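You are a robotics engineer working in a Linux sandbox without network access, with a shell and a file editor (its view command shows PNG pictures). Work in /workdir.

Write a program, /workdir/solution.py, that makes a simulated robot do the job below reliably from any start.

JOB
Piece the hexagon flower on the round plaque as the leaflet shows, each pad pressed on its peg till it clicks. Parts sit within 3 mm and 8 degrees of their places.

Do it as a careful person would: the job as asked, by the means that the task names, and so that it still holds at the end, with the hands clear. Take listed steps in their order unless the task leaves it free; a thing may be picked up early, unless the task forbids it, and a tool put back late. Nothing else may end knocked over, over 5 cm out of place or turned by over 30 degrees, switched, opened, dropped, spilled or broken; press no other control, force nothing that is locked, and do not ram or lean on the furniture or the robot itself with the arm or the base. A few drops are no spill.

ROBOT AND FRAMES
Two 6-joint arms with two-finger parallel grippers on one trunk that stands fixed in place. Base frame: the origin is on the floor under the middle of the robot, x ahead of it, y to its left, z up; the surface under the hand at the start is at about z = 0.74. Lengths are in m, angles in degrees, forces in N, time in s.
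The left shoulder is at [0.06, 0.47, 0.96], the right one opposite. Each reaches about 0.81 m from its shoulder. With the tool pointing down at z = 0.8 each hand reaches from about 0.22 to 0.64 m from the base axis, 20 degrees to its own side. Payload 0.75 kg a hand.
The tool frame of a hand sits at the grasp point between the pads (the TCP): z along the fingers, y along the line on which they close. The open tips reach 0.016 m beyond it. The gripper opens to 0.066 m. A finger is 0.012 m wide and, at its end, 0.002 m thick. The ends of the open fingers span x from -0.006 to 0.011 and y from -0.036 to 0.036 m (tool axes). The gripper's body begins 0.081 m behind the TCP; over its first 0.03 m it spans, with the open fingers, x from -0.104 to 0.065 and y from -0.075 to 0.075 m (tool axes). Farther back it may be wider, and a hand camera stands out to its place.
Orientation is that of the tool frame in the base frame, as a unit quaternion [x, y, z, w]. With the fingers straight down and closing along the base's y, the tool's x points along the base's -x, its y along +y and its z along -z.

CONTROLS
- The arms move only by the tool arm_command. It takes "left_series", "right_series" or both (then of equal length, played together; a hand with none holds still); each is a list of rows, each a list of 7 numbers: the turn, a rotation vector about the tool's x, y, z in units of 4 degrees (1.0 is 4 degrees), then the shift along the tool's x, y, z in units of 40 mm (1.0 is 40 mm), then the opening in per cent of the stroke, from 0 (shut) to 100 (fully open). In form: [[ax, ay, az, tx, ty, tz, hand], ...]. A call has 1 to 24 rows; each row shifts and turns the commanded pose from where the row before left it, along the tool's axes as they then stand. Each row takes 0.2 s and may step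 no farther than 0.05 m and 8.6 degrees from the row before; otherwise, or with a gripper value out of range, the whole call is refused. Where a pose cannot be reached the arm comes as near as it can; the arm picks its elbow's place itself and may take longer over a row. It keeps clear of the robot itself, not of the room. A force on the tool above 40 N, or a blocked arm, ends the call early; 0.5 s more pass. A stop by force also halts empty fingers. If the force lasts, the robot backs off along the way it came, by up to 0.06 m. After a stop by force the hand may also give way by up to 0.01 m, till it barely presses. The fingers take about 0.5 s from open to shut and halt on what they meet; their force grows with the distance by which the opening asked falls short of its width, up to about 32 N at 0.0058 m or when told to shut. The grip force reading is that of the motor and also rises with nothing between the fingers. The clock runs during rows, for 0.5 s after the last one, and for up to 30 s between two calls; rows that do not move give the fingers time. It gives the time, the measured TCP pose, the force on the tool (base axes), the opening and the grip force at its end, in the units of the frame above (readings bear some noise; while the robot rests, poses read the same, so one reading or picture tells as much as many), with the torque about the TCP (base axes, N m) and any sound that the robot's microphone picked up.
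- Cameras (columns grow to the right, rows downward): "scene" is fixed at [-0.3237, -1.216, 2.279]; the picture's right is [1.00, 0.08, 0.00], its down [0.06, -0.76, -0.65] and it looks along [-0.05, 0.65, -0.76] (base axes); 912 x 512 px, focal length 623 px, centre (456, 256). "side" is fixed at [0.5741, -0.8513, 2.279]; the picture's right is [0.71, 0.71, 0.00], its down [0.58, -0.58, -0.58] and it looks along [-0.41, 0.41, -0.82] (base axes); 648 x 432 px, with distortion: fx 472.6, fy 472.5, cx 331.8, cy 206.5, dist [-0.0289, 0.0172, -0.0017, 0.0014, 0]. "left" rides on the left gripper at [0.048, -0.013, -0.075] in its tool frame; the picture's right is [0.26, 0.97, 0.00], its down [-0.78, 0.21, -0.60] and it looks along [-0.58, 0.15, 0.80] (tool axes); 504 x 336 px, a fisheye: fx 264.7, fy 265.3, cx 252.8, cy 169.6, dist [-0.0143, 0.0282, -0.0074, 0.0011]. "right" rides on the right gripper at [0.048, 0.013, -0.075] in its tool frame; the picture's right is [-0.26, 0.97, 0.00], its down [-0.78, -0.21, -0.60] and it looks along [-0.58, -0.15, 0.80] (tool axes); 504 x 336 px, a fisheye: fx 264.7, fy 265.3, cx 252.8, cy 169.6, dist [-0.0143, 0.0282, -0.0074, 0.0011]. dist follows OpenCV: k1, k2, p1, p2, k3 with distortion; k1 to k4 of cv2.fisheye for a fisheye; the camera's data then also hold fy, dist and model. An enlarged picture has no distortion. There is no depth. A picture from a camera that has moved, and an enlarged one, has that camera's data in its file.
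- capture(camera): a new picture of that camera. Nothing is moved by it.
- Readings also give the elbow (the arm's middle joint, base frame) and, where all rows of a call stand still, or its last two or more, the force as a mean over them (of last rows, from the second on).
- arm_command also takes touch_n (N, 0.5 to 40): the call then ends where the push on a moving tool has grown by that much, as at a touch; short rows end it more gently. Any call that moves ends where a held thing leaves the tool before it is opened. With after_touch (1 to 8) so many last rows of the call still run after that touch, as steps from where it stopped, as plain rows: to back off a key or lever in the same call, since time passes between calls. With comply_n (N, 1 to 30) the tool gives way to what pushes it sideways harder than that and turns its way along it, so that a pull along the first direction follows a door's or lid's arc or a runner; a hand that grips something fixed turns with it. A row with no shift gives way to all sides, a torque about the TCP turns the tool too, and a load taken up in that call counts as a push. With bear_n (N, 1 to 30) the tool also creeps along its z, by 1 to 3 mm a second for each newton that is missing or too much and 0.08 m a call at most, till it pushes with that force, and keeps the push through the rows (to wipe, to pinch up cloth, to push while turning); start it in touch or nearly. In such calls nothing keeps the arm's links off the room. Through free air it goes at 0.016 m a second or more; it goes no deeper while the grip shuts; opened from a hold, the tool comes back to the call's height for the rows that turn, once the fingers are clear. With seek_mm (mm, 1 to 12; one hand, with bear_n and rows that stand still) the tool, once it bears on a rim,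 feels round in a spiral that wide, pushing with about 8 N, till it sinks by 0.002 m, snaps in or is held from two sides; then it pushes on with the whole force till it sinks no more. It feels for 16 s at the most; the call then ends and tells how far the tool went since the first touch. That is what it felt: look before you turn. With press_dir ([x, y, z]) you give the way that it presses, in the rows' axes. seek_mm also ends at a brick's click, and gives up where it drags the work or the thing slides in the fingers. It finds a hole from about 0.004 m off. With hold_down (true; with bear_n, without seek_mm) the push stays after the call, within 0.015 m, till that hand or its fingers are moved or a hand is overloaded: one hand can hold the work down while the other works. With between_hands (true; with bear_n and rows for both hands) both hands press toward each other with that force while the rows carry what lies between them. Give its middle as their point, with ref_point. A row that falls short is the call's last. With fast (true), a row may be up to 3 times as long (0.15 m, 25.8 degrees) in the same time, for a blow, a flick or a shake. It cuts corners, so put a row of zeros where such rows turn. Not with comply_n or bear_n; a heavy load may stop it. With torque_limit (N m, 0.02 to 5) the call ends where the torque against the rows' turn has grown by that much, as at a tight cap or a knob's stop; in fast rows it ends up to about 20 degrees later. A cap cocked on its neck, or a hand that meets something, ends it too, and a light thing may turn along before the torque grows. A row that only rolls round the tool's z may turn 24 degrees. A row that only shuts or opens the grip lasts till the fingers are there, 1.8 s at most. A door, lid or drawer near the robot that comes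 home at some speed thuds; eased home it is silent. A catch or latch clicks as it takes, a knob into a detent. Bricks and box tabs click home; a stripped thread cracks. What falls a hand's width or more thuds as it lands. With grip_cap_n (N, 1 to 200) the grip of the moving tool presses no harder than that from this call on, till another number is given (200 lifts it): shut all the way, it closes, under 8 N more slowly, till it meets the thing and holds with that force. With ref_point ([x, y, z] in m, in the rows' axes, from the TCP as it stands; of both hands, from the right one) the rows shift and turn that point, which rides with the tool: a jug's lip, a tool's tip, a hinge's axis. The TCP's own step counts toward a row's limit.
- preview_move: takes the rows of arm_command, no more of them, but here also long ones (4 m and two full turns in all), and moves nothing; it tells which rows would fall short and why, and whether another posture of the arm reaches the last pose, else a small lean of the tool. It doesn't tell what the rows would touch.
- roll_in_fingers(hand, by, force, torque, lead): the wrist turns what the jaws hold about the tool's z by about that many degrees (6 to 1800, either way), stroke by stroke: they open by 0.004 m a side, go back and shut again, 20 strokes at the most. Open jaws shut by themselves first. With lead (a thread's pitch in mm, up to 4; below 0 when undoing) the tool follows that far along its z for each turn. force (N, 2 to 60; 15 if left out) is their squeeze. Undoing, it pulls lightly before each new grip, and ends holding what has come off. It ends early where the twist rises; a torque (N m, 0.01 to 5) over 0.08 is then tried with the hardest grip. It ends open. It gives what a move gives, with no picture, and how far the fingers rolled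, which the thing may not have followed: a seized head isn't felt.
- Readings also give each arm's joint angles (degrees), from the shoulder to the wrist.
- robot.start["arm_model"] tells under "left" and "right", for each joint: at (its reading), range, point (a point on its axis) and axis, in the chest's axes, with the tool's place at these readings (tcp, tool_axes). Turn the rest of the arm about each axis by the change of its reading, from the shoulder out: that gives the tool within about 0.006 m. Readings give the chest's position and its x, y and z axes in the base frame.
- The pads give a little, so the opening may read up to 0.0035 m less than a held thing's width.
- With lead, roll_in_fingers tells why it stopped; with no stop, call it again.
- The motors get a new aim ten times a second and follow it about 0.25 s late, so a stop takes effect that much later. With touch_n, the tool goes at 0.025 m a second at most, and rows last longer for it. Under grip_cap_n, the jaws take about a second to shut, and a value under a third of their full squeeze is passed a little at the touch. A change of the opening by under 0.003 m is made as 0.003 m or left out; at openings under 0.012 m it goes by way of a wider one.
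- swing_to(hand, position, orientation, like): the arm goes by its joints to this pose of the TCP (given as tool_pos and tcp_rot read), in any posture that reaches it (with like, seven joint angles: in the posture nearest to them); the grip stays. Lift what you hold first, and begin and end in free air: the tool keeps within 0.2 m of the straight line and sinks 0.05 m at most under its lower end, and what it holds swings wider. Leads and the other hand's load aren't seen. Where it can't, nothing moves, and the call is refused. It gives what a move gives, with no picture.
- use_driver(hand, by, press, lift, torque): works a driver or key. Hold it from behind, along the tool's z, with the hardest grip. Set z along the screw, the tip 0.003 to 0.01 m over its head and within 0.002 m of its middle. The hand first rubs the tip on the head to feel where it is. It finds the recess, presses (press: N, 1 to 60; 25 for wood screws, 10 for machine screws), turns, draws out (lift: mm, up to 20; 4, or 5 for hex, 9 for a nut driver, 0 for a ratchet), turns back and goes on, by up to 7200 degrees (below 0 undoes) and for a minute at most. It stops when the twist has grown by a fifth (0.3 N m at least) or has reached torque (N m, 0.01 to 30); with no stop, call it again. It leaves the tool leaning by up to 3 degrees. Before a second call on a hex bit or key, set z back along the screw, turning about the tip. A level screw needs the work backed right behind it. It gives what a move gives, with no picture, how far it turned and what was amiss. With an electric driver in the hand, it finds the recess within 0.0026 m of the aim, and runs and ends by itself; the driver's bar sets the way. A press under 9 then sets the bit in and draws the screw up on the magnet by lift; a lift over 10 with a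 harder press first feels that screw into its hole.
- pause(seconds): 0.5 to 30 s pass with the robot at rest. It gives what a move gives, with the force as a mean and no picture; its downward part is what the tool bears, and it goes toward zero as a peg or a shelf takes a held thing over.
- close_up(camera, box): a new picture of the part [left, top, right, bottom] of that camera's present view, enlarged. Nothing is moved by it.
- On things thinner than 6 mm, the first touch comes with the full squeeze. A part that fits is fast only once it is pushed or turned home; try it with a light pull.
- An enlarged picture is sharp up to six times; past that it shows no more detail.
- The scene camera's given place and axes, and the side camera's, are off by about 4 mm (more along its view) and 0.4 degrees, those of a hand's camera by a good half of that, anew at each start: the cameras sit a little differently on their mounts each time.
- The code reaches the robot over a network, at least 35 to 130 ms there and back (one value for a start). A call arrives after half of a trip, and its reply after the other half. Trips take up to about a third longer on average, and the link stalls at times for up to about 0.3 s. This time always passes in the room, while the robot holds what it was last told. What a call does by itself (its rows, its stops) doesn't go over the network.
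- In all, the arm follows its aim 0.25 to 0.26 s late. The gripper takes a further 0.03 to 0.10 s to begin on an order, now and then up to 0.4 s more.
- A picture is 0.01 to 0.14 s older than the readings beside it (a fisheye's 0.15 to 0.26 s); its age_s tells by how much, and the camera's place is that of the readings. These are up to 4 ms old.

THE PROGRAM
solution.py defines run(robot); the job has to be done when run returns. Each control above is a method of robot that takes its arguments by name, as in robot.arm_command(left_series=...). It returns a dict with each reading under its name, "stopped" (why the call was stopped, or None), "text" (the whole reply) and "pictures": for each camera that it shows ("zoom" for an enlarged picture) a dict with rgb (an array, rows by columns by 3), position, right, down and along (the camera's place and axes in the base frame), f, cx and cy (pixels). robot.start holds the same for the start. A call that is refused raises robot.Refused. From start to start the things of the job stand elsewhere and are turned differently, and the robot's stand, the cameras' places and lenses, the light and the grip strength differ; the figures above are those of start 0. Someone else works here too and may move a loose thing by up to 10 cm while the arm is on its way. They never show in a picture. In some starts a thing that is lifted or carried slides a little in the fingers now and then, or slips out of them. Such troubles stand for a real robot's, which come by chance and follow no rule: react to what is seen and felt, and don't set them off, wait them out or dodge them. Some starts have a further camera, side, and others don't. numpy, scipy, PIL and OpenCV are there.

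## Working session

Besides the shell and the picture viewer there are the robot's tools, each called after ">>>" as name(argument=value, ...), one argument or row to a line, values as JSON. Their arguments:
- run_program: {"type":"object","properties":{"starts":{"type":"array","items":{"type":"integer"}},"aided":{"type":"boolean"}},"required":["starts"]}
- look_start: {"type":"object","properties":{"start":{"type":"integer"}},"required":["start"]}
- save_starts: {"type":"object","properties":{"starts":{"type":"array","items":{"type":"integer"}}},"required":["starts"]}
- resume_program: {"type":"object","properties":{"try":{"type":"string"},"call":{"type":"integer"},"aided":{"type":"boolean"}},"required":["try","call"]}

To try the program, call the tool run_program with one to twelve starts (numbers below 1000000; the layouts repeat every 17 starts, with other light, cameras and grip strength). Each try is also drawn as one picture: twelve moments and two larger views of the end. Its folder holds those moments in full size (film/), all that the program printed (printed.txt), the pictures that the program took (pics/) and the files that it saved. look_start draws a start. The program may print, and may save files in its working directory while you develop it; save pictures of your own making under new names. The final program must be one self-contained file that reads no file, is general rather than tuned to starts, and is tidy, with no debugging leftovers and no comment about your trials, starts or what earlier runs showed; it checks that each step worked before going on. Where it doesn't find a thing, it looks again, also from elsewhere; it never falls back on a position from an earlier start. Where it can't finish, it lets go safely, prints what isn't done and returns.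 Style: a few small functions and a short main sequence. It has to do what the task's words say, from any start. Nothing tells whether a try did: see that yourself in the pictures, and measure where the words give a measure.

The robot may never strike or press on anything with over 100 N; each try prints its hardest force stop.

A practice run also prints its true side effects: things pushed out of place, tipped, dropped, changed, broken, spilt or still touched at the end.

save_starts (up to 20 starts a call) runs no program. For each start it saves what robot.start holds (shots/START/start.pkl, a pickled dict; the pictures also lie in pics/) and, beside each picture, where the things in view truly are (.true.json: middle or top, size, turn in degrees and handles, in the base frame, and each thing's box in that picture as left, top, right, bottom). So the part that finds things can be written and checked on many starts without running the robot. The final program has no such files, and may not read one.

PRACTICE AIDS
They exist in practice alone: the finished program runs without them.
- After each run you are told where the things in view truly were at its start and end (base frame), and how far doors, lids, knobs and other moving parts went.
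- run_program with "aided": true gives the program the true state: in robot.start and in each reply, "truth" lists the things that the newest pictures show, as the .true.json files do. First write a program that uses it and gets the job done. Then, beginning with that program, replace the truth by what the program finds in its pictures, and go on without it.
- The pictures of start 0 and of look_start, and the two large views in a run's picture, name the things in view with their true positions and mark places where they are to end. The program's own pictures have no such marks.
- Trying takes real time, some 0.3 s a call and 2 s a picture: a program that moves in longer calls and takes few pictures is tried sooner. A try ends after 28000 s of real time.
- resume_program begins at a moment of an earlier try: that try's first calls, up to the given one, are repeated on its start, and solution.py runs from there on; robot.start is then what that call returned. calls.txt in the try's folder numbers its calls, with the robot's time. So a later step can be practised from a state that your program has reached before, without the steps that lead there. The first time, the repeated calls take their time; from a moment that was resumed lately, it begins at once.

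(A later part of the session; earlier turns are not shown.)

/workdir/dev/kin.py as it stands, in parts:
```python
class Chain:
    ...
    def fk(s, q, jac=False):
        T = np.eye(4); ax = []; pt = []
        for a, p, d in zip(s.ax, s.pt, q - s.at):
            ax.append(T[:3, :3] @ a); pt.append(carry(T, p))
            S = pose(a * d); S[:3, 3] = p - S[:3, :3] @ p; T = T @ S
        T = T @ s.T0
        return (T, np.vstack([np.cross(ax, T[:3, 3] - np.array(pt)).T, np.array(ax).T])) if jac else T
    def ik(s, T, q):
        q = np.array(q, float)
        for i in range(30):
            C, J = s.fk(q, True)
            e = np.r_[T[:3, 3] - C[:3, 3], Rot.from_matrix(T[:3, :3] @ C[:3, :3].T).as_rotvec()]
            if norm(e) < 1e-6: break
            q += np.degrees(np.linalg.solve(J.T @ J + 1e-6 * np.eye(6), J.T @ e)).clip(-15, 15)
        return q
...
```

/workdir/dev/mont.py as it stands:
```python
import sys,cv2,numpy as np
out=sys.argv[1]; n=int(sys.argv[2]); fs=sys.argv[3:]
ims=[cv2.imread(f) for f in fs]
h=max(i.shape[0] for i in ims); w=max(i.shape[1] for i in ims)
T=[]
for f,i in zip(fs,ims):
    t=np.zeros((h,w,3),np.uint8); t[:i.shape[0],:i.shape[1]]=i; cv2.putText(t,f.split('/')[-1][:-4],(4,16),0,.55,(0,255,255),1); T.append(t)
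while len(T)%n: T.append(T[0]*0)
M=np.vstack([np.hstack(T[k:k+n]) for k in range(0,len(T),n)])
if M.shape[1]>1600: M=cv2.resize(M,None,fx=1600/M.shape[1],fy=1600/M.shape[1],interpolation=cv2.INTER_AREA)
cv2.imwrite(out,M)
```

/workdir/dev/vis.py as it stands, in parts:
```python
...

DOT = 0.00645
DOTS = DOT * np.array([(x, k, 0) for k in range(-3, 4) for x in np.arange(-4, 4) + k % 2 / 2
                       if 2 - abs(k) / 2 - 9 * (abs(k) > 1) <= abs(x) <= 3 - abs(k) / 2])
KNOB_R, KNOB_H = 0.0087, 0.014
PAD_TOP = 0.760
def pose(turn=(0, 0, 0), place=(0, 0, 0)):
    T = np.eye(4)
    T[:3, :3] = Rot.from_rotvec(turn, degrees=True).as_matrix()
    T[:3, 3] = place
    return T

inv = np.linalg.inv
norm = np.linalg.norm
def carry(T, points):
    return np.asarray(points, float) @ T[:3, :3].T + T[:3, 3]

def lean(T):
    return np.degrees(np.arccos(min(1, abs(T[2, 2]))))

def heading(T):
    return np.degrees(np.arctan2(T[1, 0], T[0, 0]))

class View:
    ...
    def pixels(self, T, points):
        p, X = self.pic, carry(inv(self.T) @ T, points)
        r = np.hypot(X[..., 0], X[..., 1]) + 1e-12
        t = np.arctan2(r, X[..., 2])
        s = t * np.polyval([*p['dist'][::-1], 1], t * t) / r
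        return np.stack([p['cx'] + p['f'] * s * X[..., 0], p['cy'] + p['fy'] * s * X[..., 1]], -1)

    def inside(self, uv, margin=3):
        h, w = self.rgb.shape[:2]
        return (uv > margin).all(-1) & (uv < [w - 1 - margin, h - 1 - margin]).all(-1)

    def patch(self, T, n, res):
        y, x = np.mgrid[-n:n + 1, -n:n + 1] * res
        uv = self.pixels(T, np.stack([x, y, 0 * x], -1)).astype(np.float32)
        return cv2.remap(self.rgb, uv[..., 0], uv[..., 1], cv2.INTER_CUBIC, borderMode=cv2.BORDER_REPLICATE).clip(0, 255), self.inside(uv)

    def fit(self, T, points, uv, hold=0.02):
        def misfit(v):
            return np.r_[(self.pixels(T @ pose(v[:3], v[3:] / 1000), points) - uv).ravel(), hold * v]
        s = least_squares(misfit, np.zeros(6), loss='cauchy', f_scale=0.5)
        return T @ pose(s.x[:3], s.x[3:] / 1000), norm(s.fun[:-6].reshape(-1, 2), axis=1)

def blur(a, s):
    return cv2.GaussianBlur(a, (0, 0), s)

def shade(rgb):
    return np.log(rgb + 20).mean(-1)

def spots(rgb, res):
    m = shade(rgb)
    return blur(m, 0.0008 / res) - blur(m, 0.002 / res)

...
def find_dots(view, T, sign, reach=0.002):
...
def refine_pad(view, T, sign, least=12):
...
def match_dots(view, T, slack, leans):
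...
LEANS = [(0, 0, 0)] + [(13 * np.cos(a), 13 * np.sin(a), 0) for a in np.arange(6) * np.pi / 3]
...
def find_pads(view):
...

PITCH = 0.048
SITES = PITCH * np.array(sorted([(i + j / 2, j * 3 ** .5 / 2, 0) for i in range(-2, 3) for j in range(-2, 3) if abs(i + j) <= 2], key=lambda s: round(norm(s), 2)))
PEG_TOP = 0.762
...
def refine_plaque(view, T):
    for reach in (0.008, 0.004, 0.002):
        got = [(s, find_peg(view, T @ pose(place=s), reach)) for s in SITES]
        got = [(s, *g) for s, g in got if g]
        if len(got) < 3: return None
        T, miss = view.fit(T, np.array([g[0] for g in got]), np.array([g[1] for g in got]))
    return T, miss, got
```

View /workdir/v/m.png

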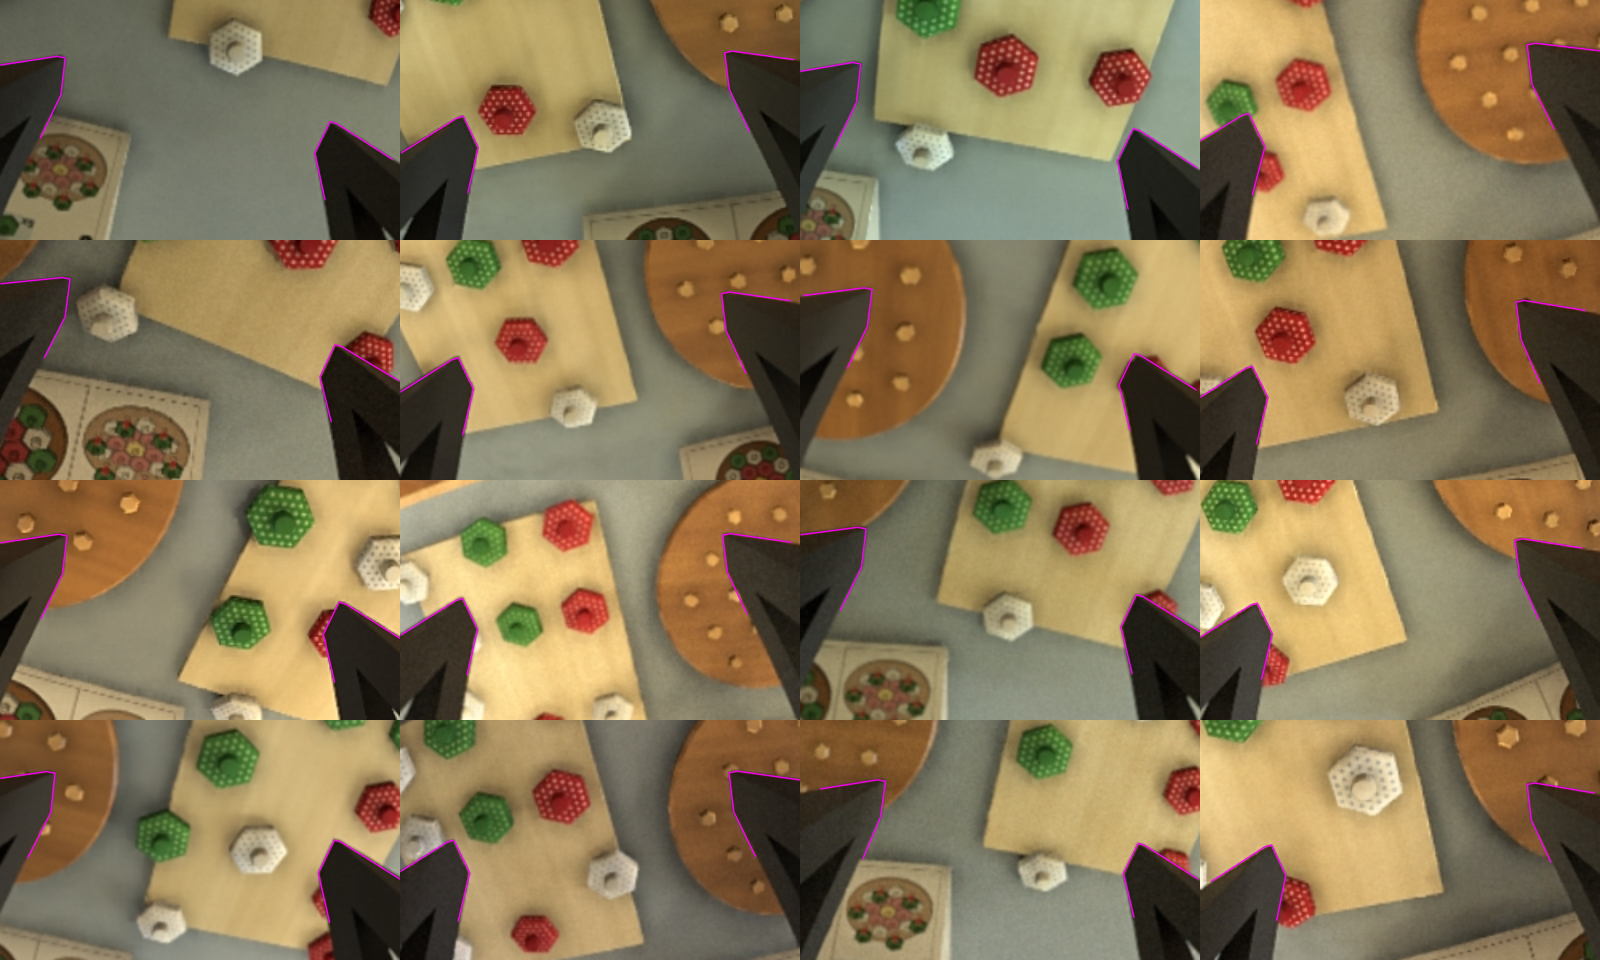

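```bash
cd /workdir
cp /tmp/j.py dev/fit_fingers.py; python3 - <<'E'
import pickle,numpy as np
np.set_printoptions(precision=2, suppress=True, linewidth=200)
D=pickle.load(open('runs/005_start2/log.pkl','rb'))
q0=D['log'][0]['qc']
L=D['log'][8:]
for j,k in enumerate([0,1,3,4,5,6]):
    print(k+1,' '.join('%.1f'%(l['q'][k]-q0[j]) for l in L[:48]))
print('c',' '.join('%.1f'%((l['qc']-q0)[0]) for l in L[:48]))
E
```

```text
1 -0.2 -0.1 -0.1 0.2 0.3 0.4 0.6 0.7 1.0 1.0 1.2 1.3 1.3 1.3 1.3 1.3 1.1 0.9 0.9 0.7 0.5 0.4 0.3 0.2 -0.1 -0.2 -0.3 -0.4 -0.5 -0.9 -1.0 -1.1 -1.2 -1.4 -1.5 -1.6 -1.6 -1.6 -1.6 -1.6 -1.4 -1.3 -1.2 -1.1 -1.0 -0.8 -0.8 -0.4
2 1.1 0.9 0.9 0.7 0.3 0.3 0.1 0.0 -0.2 -0.3 -0.6 -0.6 -0.6 -0.6 -0.6 -0.6 -0.7 -0.7 -0.6 -0.5 -0.5 -0.4 -0.4 -0.3 0.1 0.4 0.4 0.5 0.6 0.6 0.9 1.0 1.1 1.4 1.4 1.5 1.5 1.5 1.5 1.5 1.5 1.5 1.5 1.5 1.5 1.4 1.4 1.4
4 -0.5 -0.2 -0.1 0.1 0.6 0.6 0.6 0.7 0.9 1.1 1.4 1.5 1.5 1.5 1.5 1.5 1.4 1.4 1.1 0.7 0.7 0.6 0.6 0.6 0.2 -0.4 -0.4 -0.4 -0.4 -0.5 -0.9 -0.9 -0.9 -1.2 -1.3 -1.3 -1.3 -1.3 -1.4 -1.4 -1.3 -1.3 -1.2 -1.1 -0.9 -0.7 -0.7 -0.5
5 -0.4 -0.4 -0.1 -0.1 -0.1 0.1 0.1 0.4 0.4 0.7 0.7 0.9 1.0 1.1 0.9 0.9 0.7 0.7 0.2 0.1 0.1 0.1 -0.4 -0.5 -0.5 -0.5 -0.8 -1.0 -1.3 -1.3 -1.4 -1.5 -1.8 -1.8 -2.2 -2.4 -2.4 -2.3 -2.0 -1.9 -1.9 -1.7 -1.6 -1.3 -0.9 -0.9 -0.6 -0.6
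6 0.3 0.3 0.6 0.7 0.6 1.1 1.1 1.5 1.5 1.7 1.7 2.0 1.8 1.8 1.2 1.6 1.1 1.1 1.1 1.1 0.9 0.8 0.1 0.1 0.2 0.4 -0.1 -0.1 -0.1 -0.5 -0.4 -0.8 -0.9 -0.9 -1.5 -1.5 -1.5 -1.0 -1.0 -0.7 -0.7 -0.7 -0.4 -0.3 -0.3 -0.3 0.1 0.1
7 0.4 0.4 0.4 0.4 0.6 1.0 1.2 1.3 1.3 1.6 1.8 1.9 1.9 1.9 1.6 1.6 1.5 1.4 1.3 1.1 0.9 0.7 0.6 0.6 0.4 0.2 0.1 0.1 0.1 -0.7 -0.9 -0.9 -1.0 -1.1 -1.1 -1.1 -1.1 -1.1 -1.1 -1.1 -1.0 -0.8 -0.8 -0.7 -0.7 -0.6 -0.3 -0.1
c 0.1 0.3 0.5 0.6 0.8 0.9 1.0 1.2 1.4 1.5 1.6 1.8 1.6 1.5 1.4 1.2 1.0 0.9 0.8 0.6 0.5 0.3 0.1 0.0 -0.1 -0.3 -0.5 -0.6 -0.8 -0.9 -1.0 -1.2 -1.4 -1.5 -1.6 -1.8 -1.6 -1.5 -1.4 -1.2 -1.0 -0.9 -0.8 -0.6 -0.5 -0.3 -0.1 0.0
```

```bash
cd /workdir; cat > dev/hand.py <<'E'

FINGER = np.array([(-.0046, .033, 0), (-.002, .033, .016), (.0078, .033, .016), (.0078, .035, .016), (.0104, .044, 0)])
TIP = np.array([0.003, 0, 0.016])
PLAY = np.array([0.33, 0.75, 0.5, 0.2, 0.15, 0.25])

def tool(place, yaw=0, tilt=0):
    return pose((0, 0, yaw), place) @ pose((0, 180 - tilt, 0))

def raised(T, dz):
    return pose(place=(0, 0, dz)) @ T

def gap(A, B):
    return np.r_[B[:3, 3] - A[:3, 3], Rot.from_matrix(B[:3, :3] @ A[:3, :3].T).as_rotvec()]

def fit_mount(view):
    m = blur(shade(view.rgb), 0.8)
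    def score(shifts):
        total = 0
        for s in (1, -1):
            for a, b in ((0, 1), (1, 2), (3, 4)):
                uv = view.pixels(np.eye(4), np.linspace(FINGER[a], FINGER[b], 12)[1:-1] * [1, s, 1] - shifts[:, None])
                d = uv[:, -1:] - uv[:, :1]
                n = 1.2 * s * d[..., ::-1] * [1, -1] / norm(d, axis=2, keepdims=True)
                out, on = (ndi.map_coordinates(m, [u[..., 1], u[..., 0]], order=1) for u in (uv + n, uv - n))
                total += np.tanh(2 * (out - on)).mean(1) / 6
        return total
    best, grid = np.zeros(3), np.mgrid[-9:10, -9:10, -9:10].reshape(3, -1).T
    for step in (0.001, 0.0002):
        s = score(best + grid * step)
        best = best + grid[s.argmax()] * step
    return pose(place=best) @ view.T, s.max()

class Hand:
    def __init__(self, robot, side):
        self.robot, self.side = robot, side
        self.chain = Chain(robot.start['arm_model'][side], np.array(robot.start['chest position']))
        self.take(robot.start)
        self.aim, self.grip, self.skew = self.read, 100, np.eye(4)
        self.edges = np.array([-PLAY, PLAY])
        view = View(robot.start['pictures'][side])
        view.T = inv(self.read) @ view.T
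        self.given = view.T
        self.mount, q = fit_mount(view)
        self.sounds = []

    def take(self, reply):
        self.reply = reply
        self.read = pose(Rot.from_quat(reply[self.side + '_tcp_rot']).as_rotvec(degrees=True), reply[self.side + '_tool_pos'])
        self.q = np.delete(reply[self.side + '_joint angles'], 2)
        self.width = reply[self.side + '_grip_width']
        self.force = np.array(reply[self.side + '_contact_force'])

    @property
    def at(self):
        return self.read @ self.skew

    def send(self, aims, step=0.04, rest=0, **options):
        rows = []
        for T in aims:
            d = gap(self.aim, T)
            n = max(1, int(np.ceil(max(norm(d[:3]) / step, np.degrees(norm(d[3:])) / 8))))
            for _ in range(n):
                R = self.aim[:3, :3]
                rows.append([*np.degrees(R.T @ d[3:]) / n / 4, *R.T @ d[:3] / n / 0.04, self.grip])
                self.aim = pose(place=self.aim[:3, 3] + d[:3] / n)
                self.aim[:3, :3] = Rot.from_rotvec(d[3:] / n).as_matrix() @ R
        rows = np.array(rows + [[0] * 6 + [self.grip]] * rest, float).tolist()
        for i in range(0, len(rows), 24):
            self.take(self.robot.arm_command(**{self.side + '_series': rows[i:i + 24]}, **options))
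            if self.reply['stopped']:
                print('STOP', self.reply['text'][:400])
                self.aim = self.read
                return False
        return True

    def move(self, T, **k):
        return self.send([T @ inv(self.skew)], **k)

    def settle(self, T, tol=0.001, tries=6):
        goal = T @ inv(self.skew)
        for n in range(tries + 1):
            d = gap(self.read, goal)
            if n == tries or norm(d[:2]) < tol and abs(d[2]) < 1.5 * tol and np.degrees(norm(d[3:])) < 0.8:
                return n, d[:3] * 1e3
            q = self.chain.ik(self.read, self.q)
            c = self.chain.ik(self.aim, q)
            J = self.chain.fk(q, True)[1]
            need = self.chain.ik(goal, q) - q
            need[3:] *= abs(need[3:]) > 0.4
            if abs(need).max() < 3:
                need[:3] = np.degrees(np.linalg.lstsq(J[:3, :3], d[:3] - J[:3, 3:] @ np.radians(need[3:]), rcond=0.03)[0])
            use, up = abs(need) > 0.04, (need > 0).astype(int)
            c = np.where(use, q + need + self.edges[up, range(6)], c)
            self.send([self.chain.fk(c)], step=0.01)
            now = self.chain.ik(self.read, q)
            lag, seen = c - now, self.edges[up, range(6)]
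            went = (now - q) * np.sign(need) > 0.08
            change = np.where(went, 0.8 * (lag - seen), np.sign(need) * np.maximum(0.1, 0.8 * abs(need))) * use
            self.edges[up, range(6)] += change
            self.edges[1 - up, range(6)] += 0.5 * change * went

    def look(self):
        self.send([], rest=1)
        pic = self.robot.capture(camera=self.side)['pictures'][self.side]
        view = View(pic)
        view.T = view.T @ inv(self.given) @ self.skew @ self.mount
        return view

    def level(self, view, up):
        axis = np.cross(up / norm(up), [0, 0, 1])
        was = self.at
        fix = pose(place=was[:3, 3]) @ pose(np.degrees(axis)) @ pose(place=-was[:3, 3])
        self.skew = inv(self.read) @ fix @ was
        view.T = fix @ view.T
        return fix
E
cat > dev/e4.py <<'E'
import pickle
np.set_printoptions(precision=2, suppress=True, linewidth=200)
def desc(T): return '%s %s'%((T[:3,3]*1e3).round(1),np.r_[np.degrees(T[:2,2]),heading(T)].round(1))
N=[0]
def keep(h,v,name):
    N[0]+=1; cv2.imwrite(f'{N[0]:02d}{name}.png',v.pic['rgb'][...,::-1]); pickle.dump(dict(pic=v.pic,T=v.T,at=h.at),open(f'{N[0]:02d}{name}.pkl','wb'))
def run(robot):
    L,R=Hand(robot,'left'),Hand(robot,'right')
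    tr=robot.start['truth']; pl=np.array(tr[0]['centre']); PL=pose((0,0,tr[0]['yaw']),[*pl[:2],PEG_TOP])
    R.move(tool([.25,-.3,1.0]))
    h=L
    for idx,site,tilt in ((1,0,0),(3,1,0),(6,2,25)):
        p=np.array(tr[idx]['centre']); S=PL@pose(place=SITES[site])
        want=np.degrees(np.arctan2(S[1,3]-.47,S[0,3]-.06))
        h.grip=60
        yaw=0 if not tilt else -20
        h.send([raised(h.aim,.03)]); h.move(tool([*p[:2],.86],yaw,tilt))
        for hover in (.03,None):
            v=h.look(); keep(h,v,'pad'); P=min([d for d in find_pads(v) if d['n']],key=lambda d:norm(d['T'][:2,3]-p[:2]))
            sign=P['sign']; T=P['T']; print('pad',P['n'],desc(T)); T=h.level(v,T[:3,2])@T
            rel=(want-heading(PL)-30); y=heading(T)+rel; y=yaw+(y-yaw+30)%60-30
            G=tool(carry(T,[0,0,.002+.005*np.sin(np.radians(tilt))]),y,tilt)@pose(place=-TIP)
            if hover: h.move(raised(G,hover)); print(h.settle(raised(G,hover),.002))
        print(h.settle(raised(G,.01),.001)); print(h.settle(G,.001))
        v=h.look(); keep(h,v,'pre'); r=refine_pad(v,T,sign); print('pad in hand before',desc(inv(h.at)@r[0]) if r else None, 'planned',desc(inv(G)@T))
        h.grip=0; h.send([],rest=4); print(h.width,h.reply['left_gripper_force'])
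        h.send([raised(h.aim,.06)]); v=h.look(); keep(h,v,'held')
        hits=match_dots(v,h.at@inv(G)@T,4,LEANS[:1]); r=refine_pad(v,hits[0][2],sign,8); H=inv(h.at)@r[0]; print('held',len(r[1]),desc(H),'change',desc(inv(inv(G)@T)@H))
        def target(PL):
            c=[PL@pose((0,0,30+60*k),SITES[site]+[0,0,.006])@inv(H) for k in range(6)]
            return min(c,key=lambda C:norm(gap(C,tool([0,0,0],want,tilt))[3:]))
        h.move(raised(target(PL),.07))
        for hover in (.025,.012,.012):
            v=h.look(); keep(h,v,'plq'); PL,miss,got=refine_plaque(v,PL); print('plaque',len(miss),miss.mean().round(2),desc(PL)); PL=h.level(v,PL[:3,2])@PL
            S=PL@pose(place=SITES[site]); print('   pad over site',desc(inv(S)@h.at@H))
            print(h.settle(raised(target(PL),hover)))
        base=h.aim
        for dz in (.008,.012,.016,.020,.025,.030,.036,.042):
            h.send([raised(base,-dz)],step=.005); txt=[l for l in h.reply['text'].split('\n') if not l.startswith(('left_','right_','chest','clock','left joints'))]
            v=h.look(); keep(h,v,'press'); r=refine_pad(v,h.at@H,sign,8); g=refine_plaque(v,PL)
            print(dz,'read',desc(inv(S)@h.at@H),'F',h.force,'seen',desc(inv(g[0]@pose(place=SITES[site]))@r[0]) if r and g else None,'inhand',desc(inv(H)@inv(h.at)@r[0]) if r else None,txt)
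            if 'click' in h.reply['text'] or txt: print({k:v for k,v in h.reply.items() if k not in('text','truth') and not k.startswith(('left_','right_','chest'))}); 
            if 'click' in str(txt): break
        h.send([h.read]); h.grip=50; h.send([],rest=2); h.send([raised(h.aim,.05)]); v=h.look(); keep(h,v,'after')
        g=refine_plaque(v,PL); S=g[0]@pose(place=SITES[site]); hits=match_dots(v,raised(S,.006),4,LEANS[:1]); r=refine_pad(v,hits[0][2],sign,8); print('after',len(r[1]),desc(inv(S)@r[0]))
E
cat dev/vis.py dev/kin.py dev/hand.py dev/e4.py > solution.py
```

```text
(no output)
```

>>> run_program(
  starts=[2],
  aided=true,
)

```text
start 2: the program crashed; ended at 22 s after 20 calls; force stops 1, the hardest at 52 N; side effects: flower yellow1 is still touched; picture: runs/006_start2/film.png
truly, at the start (base frame, m): round plaque middle [0.385, 0.125, 0.751], turned -91.0 degrees; hexagon pad middle [0.224, 0.381, 0.761], turned -98.0 degrees; hexagon pad middle [0.311, -0.076, 0.761], turned -90.0 degrees; hexagon pad middle [0.465, 0.529, 0.761], turned 121.0 degrees; hexagon pad middle [0.234, -0.076, 0.761], turned -90.0 degrees; hexagon pad middle [0.4, -0.134, 0.761], turned 166.0 degrees; hexagon pad middle [0.344, 0.52, 0.761], turned -112.0 degrees; hexagon pad middle [0.387, 0.433, 0.761], turned -98.0 degrees; hexagon pad middle [0.492, 0.307, 0.758], turned -132.0 degrees; hexagon pad middle [0.235, 0.454, 0.761], turned -98.0 degrees; hexagon pad middle [0.311, -0.224, 0.761], turned -90.0 degrees; hexagon pad middle [0.245, 0.528, 0.761], turned -98.0 degrees; hexagon pad middle [0.431, -0.246, 0.761], turned 77.0 degrees; hexagon pad middle [0.234, -0.15, 0.761], turned -90.0 degrees; hexagon pad middle [0.488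, -0.107, 0.761], turned 0.0 degrees; hexagon pad middle [0.397, 0.323, 0.761], turned 148.0 degrees
truly, at the end (base frame, m): round plaque middle [0.385, 0.125, 0.751], turned -91.0 degrees; hexagon pad middle [0.22, 0.388, 0.816], turned -97.0 degrees; hexagon pad middle [0.311, -0.076, 0.761], turned -90.0 degrees; hexagon pad middle [0.465, 0.529, 0.761], turned 122.0 degrees; hexagon pad middle [0.234, -0.076, 0.761], turned -90.0 degrees; hexagon pad middle [0.4, -0.134, 0.761], turned 166.0 degrees; hexagon pad middle [0.344, 0.519, 0.761], turned -112.0 degrees; hexagon pad middle [0.387, 0.432, 0.761], turned -98.0 degrees; hexagon pad middle [0.492, 0.306, 0.758], turned -132.0 degrees; hexagon pad middle [0.235, 0.453, 0.761], turned -98.0 degrees; hexagon pad middle [0.311, -0.224, 0.761], turned -90.0 degrees; hexagon pad middle [0.245, 0.527, 0.761], turned -98.0 degrees; hexagon pad middle [0.431, -0.246, 0.761], turned 77.0 degrees; hexagon pad middle [0.234, -0.15, 0.761], turned -90.0 degrees; hexagon pad middle [0.488, -0.107, 0.761], turned 0.0 degrees; hexagon pad middle [0.398, 0.323, 0.761], turned 148.0 degrees
pad 25 [224.3 385.8 753.9] [  1.1  -0.  170.3]
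(3, array([-1.13,  0.24,  0.01]))
pad 25 [225.3 384.8 756.3] [ -0.5   0.4 170.1]
(1, array([ 0.53, -0.06, -0.63]))
(2, array([-0.57,  0.04, -1.43]))
pad in hand before [ 3.  -0.6 18. ] [-1.3 -0.5 14.3] planned [ 3. -0. 18.] [ 0.   0.  14.3]
STOP clock: 19.6
left_tool_pos: [0.2295, 0.3866, 0.777]
left_tcp_rot: [-0.034, 0.999, -0.004, -0.003]
left_contact_force: [-0.9, -0.1, 4.2]
left_mean force: [-4.54, 7.24, 32.15]
left_torque: [0.0, 0.11, 0.02]
left_grip_width: 0.0317
left_gripper_force: 0.0
left_joint angles: [25.6, 3.7, 0.0, 154.6, 1.5, 21.9, 28.1]
left_elbow: [0.1308, 0.436, 1.2561]
right_tool_pos: [0.249, -0.2985, 0.9995]
right_tcp_r
0.0317 0.0
Traceback (most recent call last):
  File "solution.py", line 377, in run
    hits=match_dots(v,h.at@inv(G)@T,4,LEANS[:1]); r=refine_pad(v,hits[0][2],sign,8); H=inv(h.at)@r[0]; print('held',len(r[1]),desc(H),'change',desc(inv(inv(G)@T)@H))
                                                                                                 ~^^^
TypeError: 'NoneType' object is not subscriptable
```

```bash
cd /workdir/runs/006_start2; ls; python3 ../../dev/mont.py ../../v/m.png 2 0*.png; cat calls.txt | tail -8
```

```text
01pad.pkl
01pad.png
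02pad.pkl
02pad.png
03pre.pkl
03pre.png
04held.pkl
04held.png
calls.txt
film
film.png
pics
printed.txt
solution.py
13 15.9 s arm_command
14 16.7 s arm_command
15 17.4 s arm_command
16 17.5 s capture
17 19.6 s arm_command
18 20.7 s arm_command
19 21.5 s arm_command
20 21.5 s capture
```

View /workdir/v/m.png

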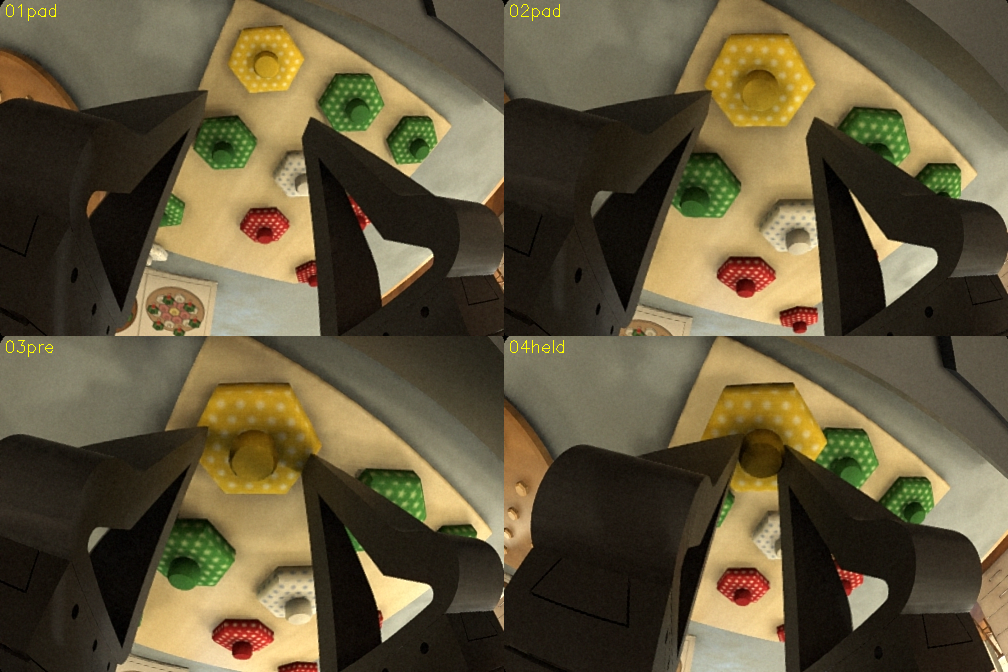

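```bash
cd /workdir; cat > /tmp/k.py <<'E'
import sys,pickle,time; sys.path.insert(0,'/workdir/dev')
from vis import *
import json
np.set_printoptions(precision=3, suppress=True, linewidth=200)
res={}
for st in (1,6,13,15):
    tr=json.load(open(f'shots/{st}/pics/000_scene.true.json'))['things']; P=np.array([t['centre'] for t in tr[1:] if t['centre'][2]==.761])
    for nm in ('ls0','rs0','ls1','rs1','lp00','rp00','lp01','rp01','lp20','rp10','rp11','lp21'):
        d=pickle.load(open(f'runs/004_start{st}/{nm}.pkl','rb')); v=View(d['pic']); pads=[p for p in find_pads(v) if p['n']>=20]
        for p in pads:
            eye=carry(inv(p['T']),v.T[:3,3]); 
            if norm(eye)<.16:
                for X,uv in zip(p['points'],p['uv']):
                    J=np.array([(v.pixels(p['T'],X+e)-v.pixels(p['T'],X))/1e-4 for e in ([1e-4,0,0],[0,1e-4,0])]).T
                    o=np.linalg.solve(J,uv-v.pixels(p['T'],X)); k=tuple((X[:2]/DOT).round(1)); s=1 if k>(0,0) else -1
                    res.setdefault((s*k[0]+0,s*k[1]+0),[]).append(s*o*1e3)
        m=[(p,P[norm(P[:,:2]-p['T'][:2,3],axis=1).argmin()]) for p in pads if norm(P[:,:2]-p['T'][:2,3],axis=1).min()<.03]
        if len(m)<4: continue
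        X=np.vstack([carry(pose((0,0,heading(p['T'])),[*c[:2],0]),p['points']) for p,c in m])
        T,_=v.fit(pose(place=(0,0,.76)),np.array([[*c[:2],0] for p,c in m]),np.array([v.pixels(p['T'],[0,0,0]) for p,c in m]),hold=.001)
        sc=[norm(carry(T,[*c[:2],0])-v.T[:3,3])/norm(p['T'][:3,3]-v.T[:3,3]) for p,c in m]
        print(st,nm,len(m),'DOT',np.mean(sc)*DOT*1e3,np.std(sc)*DOT*1e3,'z',np.mean([carry(T,[*c[:2],0])[2] for p,c in m]))
for k in sorted(res): print([float(x) for x in k],len(res[k]),np.median(res[k],axis=0),np.std(res[k],axis=0))
E
python3 /tmp/k.py
```

```text
1 rs0 5 DOT 6.197296601030502 0.01966629491188986 z 0.7662769294663548
6 ls0 7 DOT 6.2248112232707715 0.01797754900695381 z 0.7682868034514241
6 rs0 5 DOT 6.231482897773107 0.011914969258870586 z 0.7648992717387088
6 rs1 4 DOT 6.2493900536031175 0.020405487415893472 z 0.7654173563480311
6 rp00 4 DOT 6.225101510515635 0.019815471366160183 z 0.7677098240162601
13 ls0 7 DOT 6.248515767484911 0.019964240623080717 z 0.7582729369900872
13 rs0 6 DOT 6.224974730679429 0.019129493046372424 z 0.7567414248268411
13 rs1 4 DOT 6.220091243604172 0.02097729109424039 z 0.7574997983177483
13 rp00 4 DOT 6.241261772749453 0.0198953211375293 z 0.7589604020593497
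15 ls0 7 DOT 6.234647438136401 0.02390257174472214 z 0.7542817672918404
15 rs0 7 DOT 6.237666901257719 0.0188074067311406 z 0.7505094005828736
[0.0, 2.0] 27 [-0.011  0.071] [0.157 0.133]
[0.5, -3.0] 32 [0.03  0.079] [0.094 0.133]
[0.5, 3.0] 30 [ 0.002 -0.052] [0.095 0.132]
[1.0, -2.0] 26 [-0.093 -0.049] [0.109 0.167]
[1.0, 2.0] 28 [-0.097  0.062] [0.129 0.115]
[1.5, -3.0] 31 [-0.142  0.07 ] [0.162 0.122]
[1.5, -1.0] 21 [-0.062 -0.052] [0.117 0.067]
[1.5, 1.0] 17 [-0.052  0.078] [0.047 0.069]
[1.5, 3.0] 30 [ 0.032 -0.072] [0.174 0.124]
[2.0, -2.0] 34 [ 0.026 -0.062] [0.052 0.076]
[2.0, 0.0] 19 [-0.042  0.038] [0.049 0.042]
[2.0, 2.0] 30 [0.028 0.044] [0.049 0.047]
[2.5, -1.0] 32 [ 0.036 -0.086] [0.057 0.065]
[2.5, 1.0] 29 [-0.002  0.041] [0.05  0.065]
[3.0, 0.0] 33 [ 0.047 -0.009] [0.075 0.069]
```

```bash
cd /workdir; sed -i 's/^DOT = 0.00645/DOT = 0.00624/; s/KNOB_R, KNOB_H = 0.0087/KNOB_R, KNOB_H = 0.0082/' dev/vis.py; cat > /tmp/l.py <<'E'
import sys,pickle,time; sys.path.insert(0,'/workdir/dev')
from vis import *
np.set_printoptions(precision=3, suppress=True, linewidth=200)
def desc(T): return '%s %s'%((T[:3,3]*1e3).round(1),np.r_[np.degrees(T[:2,2]),heading(T)].round(1))
d=pickle.load(open('runs/006_start2/03pre.pkl','rb')); v=View(d['pic'],d['T'])
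P=min([p for p in find_pads(v) if p['n']],key=lambda p:norm(p['T'][:3,3]-d['at'][:3,3])); H=inv(d['at'])@P['T']; print(P['n'],desc(H))
i1,_=v.patch(P['T'],280,.0001)
d=pickle.load(open('runs/006_start2/04held.pkl','rb')); v=View(d['pic'],d['T'])
hits=match_dots(v,d['at']@H,4,LEANS[:1]); print([(h[0],h[1],desc(inv(d['at'])@h[2])) for h in hits])
T=hits[0][2]
for reach in (.0025,.002,.0015):
    pts,uv=find_dots(v,T,1,reach); T,miss=v.fit(T,pts,uv); print(len(pts),miss,desc(inv(d['at'])@T))
i2,_=v.patch(T,280,.0001)
for p in pts: cv2.circle(i2,tuple((p[:2]*1e4+280).astype(int)),3,(0,0,255),-1)
cv2.imwrite('v/m.png',(np.hstack([i1,i2])[...,::-1]*1.4).clip(0,255))
E
python3 /tmp/l.py
```

```text
20 [ 4.4 -1.  15. ] [-1.2 -0.6 14.3]
[(np.float32(0.6182758), 1, '[ 8.2 -0.  14.9] [ -1.2  -0.6 -50.7]'), (np.float32(0.5627988), -1, '[ 9.  -2.9 14.9] [ -1.2  -0.6 -50.7]')]
12 [4.644 5.01  5.256 5.836 6.182 6.689 8.637 3.898 1.997 1.621 0.1   0.175] [ 8.7 -0.8 13.3] [ -2.1  -6.7 -54. ]
11 [5.299 5.482 6.111 7.04  5.259 3.841 4.433 1.914 1.565 0.119 0.213] [ 8.6 -0.8 13.3] [ -2.2  -7.3 -54.1]
5 [1.839 0.617 0.24  0.392 0.24 ] [ 8.8 -0.8  8.6] [-11.2 -12.3 -52.2][ WARN:0@1.127] global loadsave.cpp:1063 imwrite_ Unsupported depth image for selected encoder is fallbacked to CV_8U.
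```

View /workdir/v/m.png

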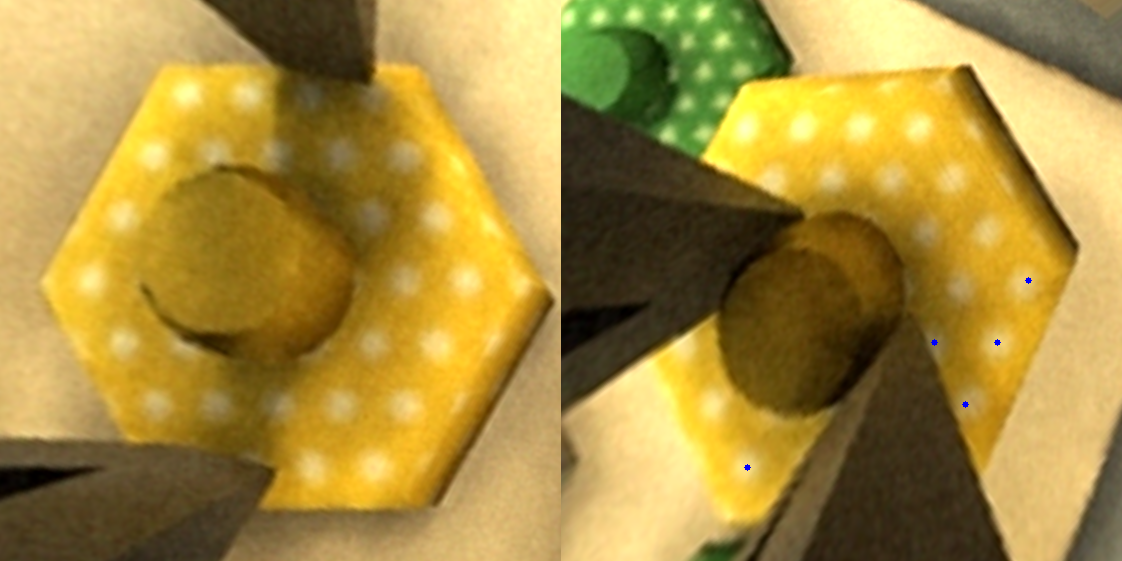

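```bash
cd /workdir; python3 - <<'E'
s=open('dev/vis.py').read()
a=s.index('def spots'); b=s.index('PITCH = 0.048')
new='''def spots(rgb, res, colour):
    m = -np.log(rgb[..., 0] + 20) if colour == 'white' else np.log(rgb[..., 2] + 20)
    return blur(m, 0.0008 / res) - blur(m, 0.002 / res)

def dot_stencil(angle):
    t, line = np.zeros((49, 49), np.float32), np.arange(-24, 25)
    for dx, w in ((0, 1), (DOT / 2, -0.5), (-DOT / 2, -0.5)):
        for x, y, _ in carry(pose((0, 0, angle)), DOTS + [dx, 0, 0]) * 1000:
            t += w * np.outer((1 - abs(line - y)).clip(0), (1 - abs(line - x)).clip(0))
    return t.ravel() / len(DOTS)

ANGLES = np.arange(-90, 90, 5)
STENCILS = np.array([dot_stencil(a) for a in ANGLES]).T

def colour_at(view, T, points):
    uv = view.pixels(T, points)
    uv = uv[view.inside(uv)].round().astype(int)
    if not len(uv):
        return None
    r, g, b = np.median(view.rgb[uv[:, 1], uv[:, 0]], axis=0) + 1
    if r > 1.7 * g and g < 1.9 * b:
        return 'red'
    if g > 1.15 * r and g > 1.3 * b:
        return 'green'
    return 'yellow' if g > 2 * b else 'white'

def peak(w):
    """Sub-pixel top of a score map, relative to its middle; None on its border or on a ridge."""
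    j, i = np.unravel_index(w.argmax(), w.shape)
    if 0 < i < w.shape[1] - 1 and 0 < j < w.shape[0] - 1:
        c = w[j - 1:j + 2, i - 1:i + 2]
        xx, yy, xy = c[1] @ [1, -2, 1], c[:, 1] @ [1, -2, 1], (c[0, 0] + c[2, 2] - c[0, 2] - c[2, 0]) / 4
        if xx * yy - xy ** 2 > 0.1 * (xx + yy) ** 2:
            shift = np.linalg.solve([[xx, xy], [xy, yy]], [c[1, 0] - c[1, 2], c[0, 1] - c[2, 1]]) / 2
            return np.r_[[i, j] + shift.clip(-1, 1) - len(w) // 2, 0]

def find_dots(view, T, colour, reach=0.002):
    res, n = 0.0004, 66
    rgb, seen = view.patch(T, n, res)
    m, light = spots(rgb, res, colour), blur(rgb.max(-1), 1) * seen
    eye = carry(inv(T), view.T[:3, 3])
    top = eye[:2] * -KNOB_H / max(eye[2] - KNOB_H, 0.01)
    k, dots = round(reach / res), []
    for d in DOTS:
        t = np.clip(d[:2] @ top / (top @ top + 1e-12), 0, 1)
        i, j = np.round(d[:2] / res).astype(int) + n
        w = m[j - k:j + k + 1, i - k:i + k + 1]
        at = peak(w)
        if at is not None and w.max() > 0.008 and norm(d[:2] - t * top) > KNOB_R * (1 + 0.15 * t) + 0.0017:
            a, b = (at[:2] + [i, j]).round().astype(int)
            around = light[b - 5:b + 6, a - 5:a + 6]
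            if around.min() > 0.62 * np.median(around):
                dots.append([*d, *(at + [i - n, j - n, 0]) * res, w.max()])
    dots = np.reshape(dots, (-1, 7))
    if len(dots):
        dots = dots[abs(np.log(dots[:, 6] / np.median(dots[:, 6]))) < 0.9]
    return dots[:, :3], view.pixels(T, dots[:, 3:6])

def refine_pad(view, T, colour, least=12):
    for reach in (0.0028, 0.002, 0.0016):
        points, uv = find_dots(view, T, colour, reach)
        if len(points) < least:
            return None
        T, miss = view.fit(T, points, uv)
    good = miss < 0.15 + 0.0003 * view.pic['f'] / norm(T[:3, 3] - view.T[:3, 3])
    if good.sum() >= least and colour_at(view, T, points[good] - np.sign(points[good]) * [DOT / 2, 0, 0]) == colour:
        return dict(T=T, colour=colour, n=good.sum(), points=points[good], uv=uv[good], miss=miss[good].mean())

def match_dots(view, T, colour, slack, turn=90, count=3):
    rgb, seen = view.patch(T, 24 + slack, 0.001)
    m = spots(rgb, 0.001, colour) * seen
    m = np.tanh(m / (1.5 * np.median(abs(m[slack + 4:-slack - 4, slack + 4:-slack - 4])) + 0.004)).astype(np.float32)
    s = np.lib.stride_tricks.sliding_window_view(m, (49, 49)).reshape(2 * slack + 1, -1, 49 * 49) @ STENCILS
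    s *= abs(ANGLES) <= turn
    tops = np.argwhere((s == ndi.maximum_filter(s, 5, mode='nearest')) & (s > 0.3))
    tops = sorted(tops, key=lambda t: -s[tuple(t)])[:count]
    return [(s[j, i, a], T @ pose((0, 0, ANGLES[a]), ((i - slack) / 1000, (j - slack) / 1000, 0))) for j, i, a in tops]

def best_fit(view, guesses, colour, least):
    fits = [refine_pad(view, T, colour, least) for _, T in guesses]
    return max(filter(None, fits), key=lambda f: f['n'] - f['miss'], default=None)

LEANS = [(13 * np.cos(a), 13 * np.sin(a), 0) for a in np.arange(6) * np.pi / 3]

def fit_pad(view, T, colour):
    first = best_fit(view, match_dots(view, T, colour, 12, count=2), colour, 12)
    if not first or first['n'] < 20:
        guesses = [g for turn in LEANS for g in match_dots(view, T @ pose(turn), colour, 12, count=1)]
        guesses = [g for g in sorted(guesses, key=lambda g: -g[0])[:3] if g[0] > 0.6]
        first = best_fit(view, guesses + ([(0, first['T'])] if first else []), colour, 12)
    return first and best_fit(view, [(0, first['T'])] + match_dots(view, first['T'], colour, 8), colour, 12)

def find_pads(view):
    centre = pose(place=[*view.T[:2, 3] + 0.3 * view.T[:2, 2] * (view.T[2, 3] - PAD_TOP), PAD_TOP])
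    n = int(1000 * min(0.3, 1.3 * (view.T[2, 3] - PAD_TOP)))
    rgb, seen = view.patch(centre, n, 0.001)
    m = blur(shade(rgb), 1.0)
    xx, yy, xy = (cv2.Sobel(m, -1, *d, ksize=3) for d in ((2, 0), (0, 2), (1, 1)))
    blob = np.sqrt(np.maximum(0, xx * yy - xy ** 2 - 0.1 * (xx + yy) ** 2))
    e = blur(np.tanh(blob / 0.05) * seen * (rgb.max(-1) > 50), 11)
    pads = []
    for j, i in np.argwhere((e == ndi.maximum_filter(e, 35)) & (e > 0.08)):
        T = centre @ pose(place=((i - n) / 1000, (j - n) / 1000, 0))
        colour = colour_at(view, T, 0.6 * DOTS)
        pad = colour and fit_pad(view, T, colour)
        if pad and all(norm(pad['T'][:2, 3] - p['T'][:2, 3]) > 0.03 for p in pads):
            pads.append(pad)
    return pads

'''
open('dev/vis.py','w').write(s[:a]+new+s[b:])
E
cat > /tmp/f.py <<'E'
import sys,pickle,time,json,glob; sys.path.insert(0,'/workdir/dev')
from vis import *
np.set_printoptions(precision=3, suppress=True, linewidth=200)
def desc(T): return '%s %s'%((T[:3,3]*1e3).round(1),np.r_[np.degrees(T[:2,2]),heading(T)].round(1))
for st in (1,6,13,15):
    for nm in ('ls0','rs0','lp10','lp11'):
        d=pickle.load(open(f'runs/004_start{st}/{nm}.pkl','rb')); v=View(d['pic']); t=time.time(); pads=find_pads(v)
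        print(st,nm,'%.1fs'%(time.time()-t),len(pads),' '.join('%s%d/%.0f'%(p['colour'][0],p['n'],lean(p['T'])) for p in pads))
d=pickle.load(open('runs/006_start2/03pre.pkl','rb')); v=View(d['pic'],d['T'])
P=min(find_pads(v),key=lambda p:norm(p['T'][:3,3]-d['at'][:3,3])); H=inv(d['at'])@P['T']; print(P['n'],desc(H))
d=pickle.load(open('runs/006_start2/04held.pkl','rb')); v=View(d['pic'],d['T'])
for s,T in match_dots(v,d['at']@H,'yellow',4,90,5):
    r=refine_pad(v,T,'yellow',7); print(s,desc(inv(d['at'])@T),r and (r['n'],r['miss'],desc(inv(d['at'])@r['T'])))
E
python3 /tmp/f.py
```

```text
1 ls0 2.1s 8 g27/2 w20/13 w27/3 r27/1 g19/2 r26/1 r27/2 g16/2
1 rs0 2.5s 8 w22/4 w22/4 w20/7 g24/5 r29/5 g27/3 w25/5 r26/6
1 lp10 0.2s 1 w21/13
1 lp11 0.2s 1 w21/12
6 ls0 1.5s 9 w20/2 y26/1 g16/3 w25/3 g27/2 g25/2 r25/2 r25/2 r23/1
6 rs0 2.1s 9 w21/2 w25/3 w26/3 g25/4 g27/3 r25/2 r18/2 w15/1 r26/3
6 lp10 0.6s 2 w25/5 r22/2
6 lp11 0.2s 1 w25/4
13 ls0 1.7s 10 y26/2 w19/2 g21/2 g26/2 g27/2 r27/2 g25/3 r25/3 r26/3 w21/2
13 rs0 1.4s 8 w23/5 w25/4 w25/4 r26/5 g28/5 g27/4 w24/5 r25/5
13 lp10 0.4s 2 w21/2 w23/2
13 lp11 0.2s 1 w15/12
15 ls0 1.9s 10 w21/13 g21/2 y25/2 g26/2 w27/1 g27/1 r26/1 r26/2 g23/2 r26/2
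15 rs0 1.8s 9 w25/4 w27/6 w26/3 g27/4 g27/4 r27/4 r21/5 r27/5 w24/3
15 lp10 0.5s 1 w24/12
15 lp11 0.3s 1 w23/12
20 [ 4.2 -1.  15.3] [  -1.    -0.3 -165.6]
0.80799186 [ 4.9  0.2 15.3] [  -1.    -0.3 -165.6] (np.int64(13), np.float64(0.26798105819448675), '[ 3.8  0.5 18.9] [   0.1   -0.7 -167.9]')
0.7583549 [ 8.1  0.  15.3] [ -1.   -0.3 129.4] None
0.7086846 [ 3.5  1.9 15.3] [  -1.    -0.3 -115.6] (np.int64(10), np.float64(0.33609317888762785), '[ 6.5  0.2 14.2] [ -24.4   -4.2 -108.3]')
0.69083834 [ 0.3  2.1 15.4] [ -1.   -0.3 139.4] None
0.64514154 [ 4.7 -2.9 15.3] [ -1.   -0.3 139.4] (np.int64(8), np.float64(0.4939885798263631), '[ 5.5 -1.  16.1] [-18.4 -13.8 129.7]')
```

```bash
cd /workdir; python3 - <<'E'
s=open('dev/e4.py').read()
s=s.replace("min([d for d in find_pads(v) if d['n']],","min(find_pads(v),").replace("sign=P['sign']","sign=P['colour']")
s=s.replace("desc(inv(h.at)@r[0]) if r else None, 'planned'","desc(inv(h.at)@r['T']) if r else None, 'planned'")
s=s.replace("hits=match_dots(v,h.at@inv(G)@T,4,LEANS[:1]); r=refine_pad(v,hits[0][2],sign,8); H=inv(h.at)@r[0]; print('held',len(r[1])","r=best_fit(v,match_dots(v,h.at@inv(G)@T,sign,4,20),sign,7); H=inv(h.at)@r['T']; print('held',r['n']")
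s=s.replace("@r[0]) if r and g","@r['T']) if r and g").replace("inv(h.at)@r[0]) if r else None,txt","inv(h.at)@r['T']) if r else None,txt")
s=s.replace("hits=match_dots(v,raised(S,.006),4,LEANS[:1]); r=refine_pad(v,hits[0][2],sign,8); print('after',len(r[1]),desc(inv(S)@r[0]))","r=fit_pad(v,raised(S,.006),sign); print('after',r['n'],desc(inv(S)@r['T']))")
open('dev/e4.py','w').write(s)
E
cat dev/vis.py dev/kin.py dev/hand.py dev/e4.py > solution.py
```

```text
(no output)
```

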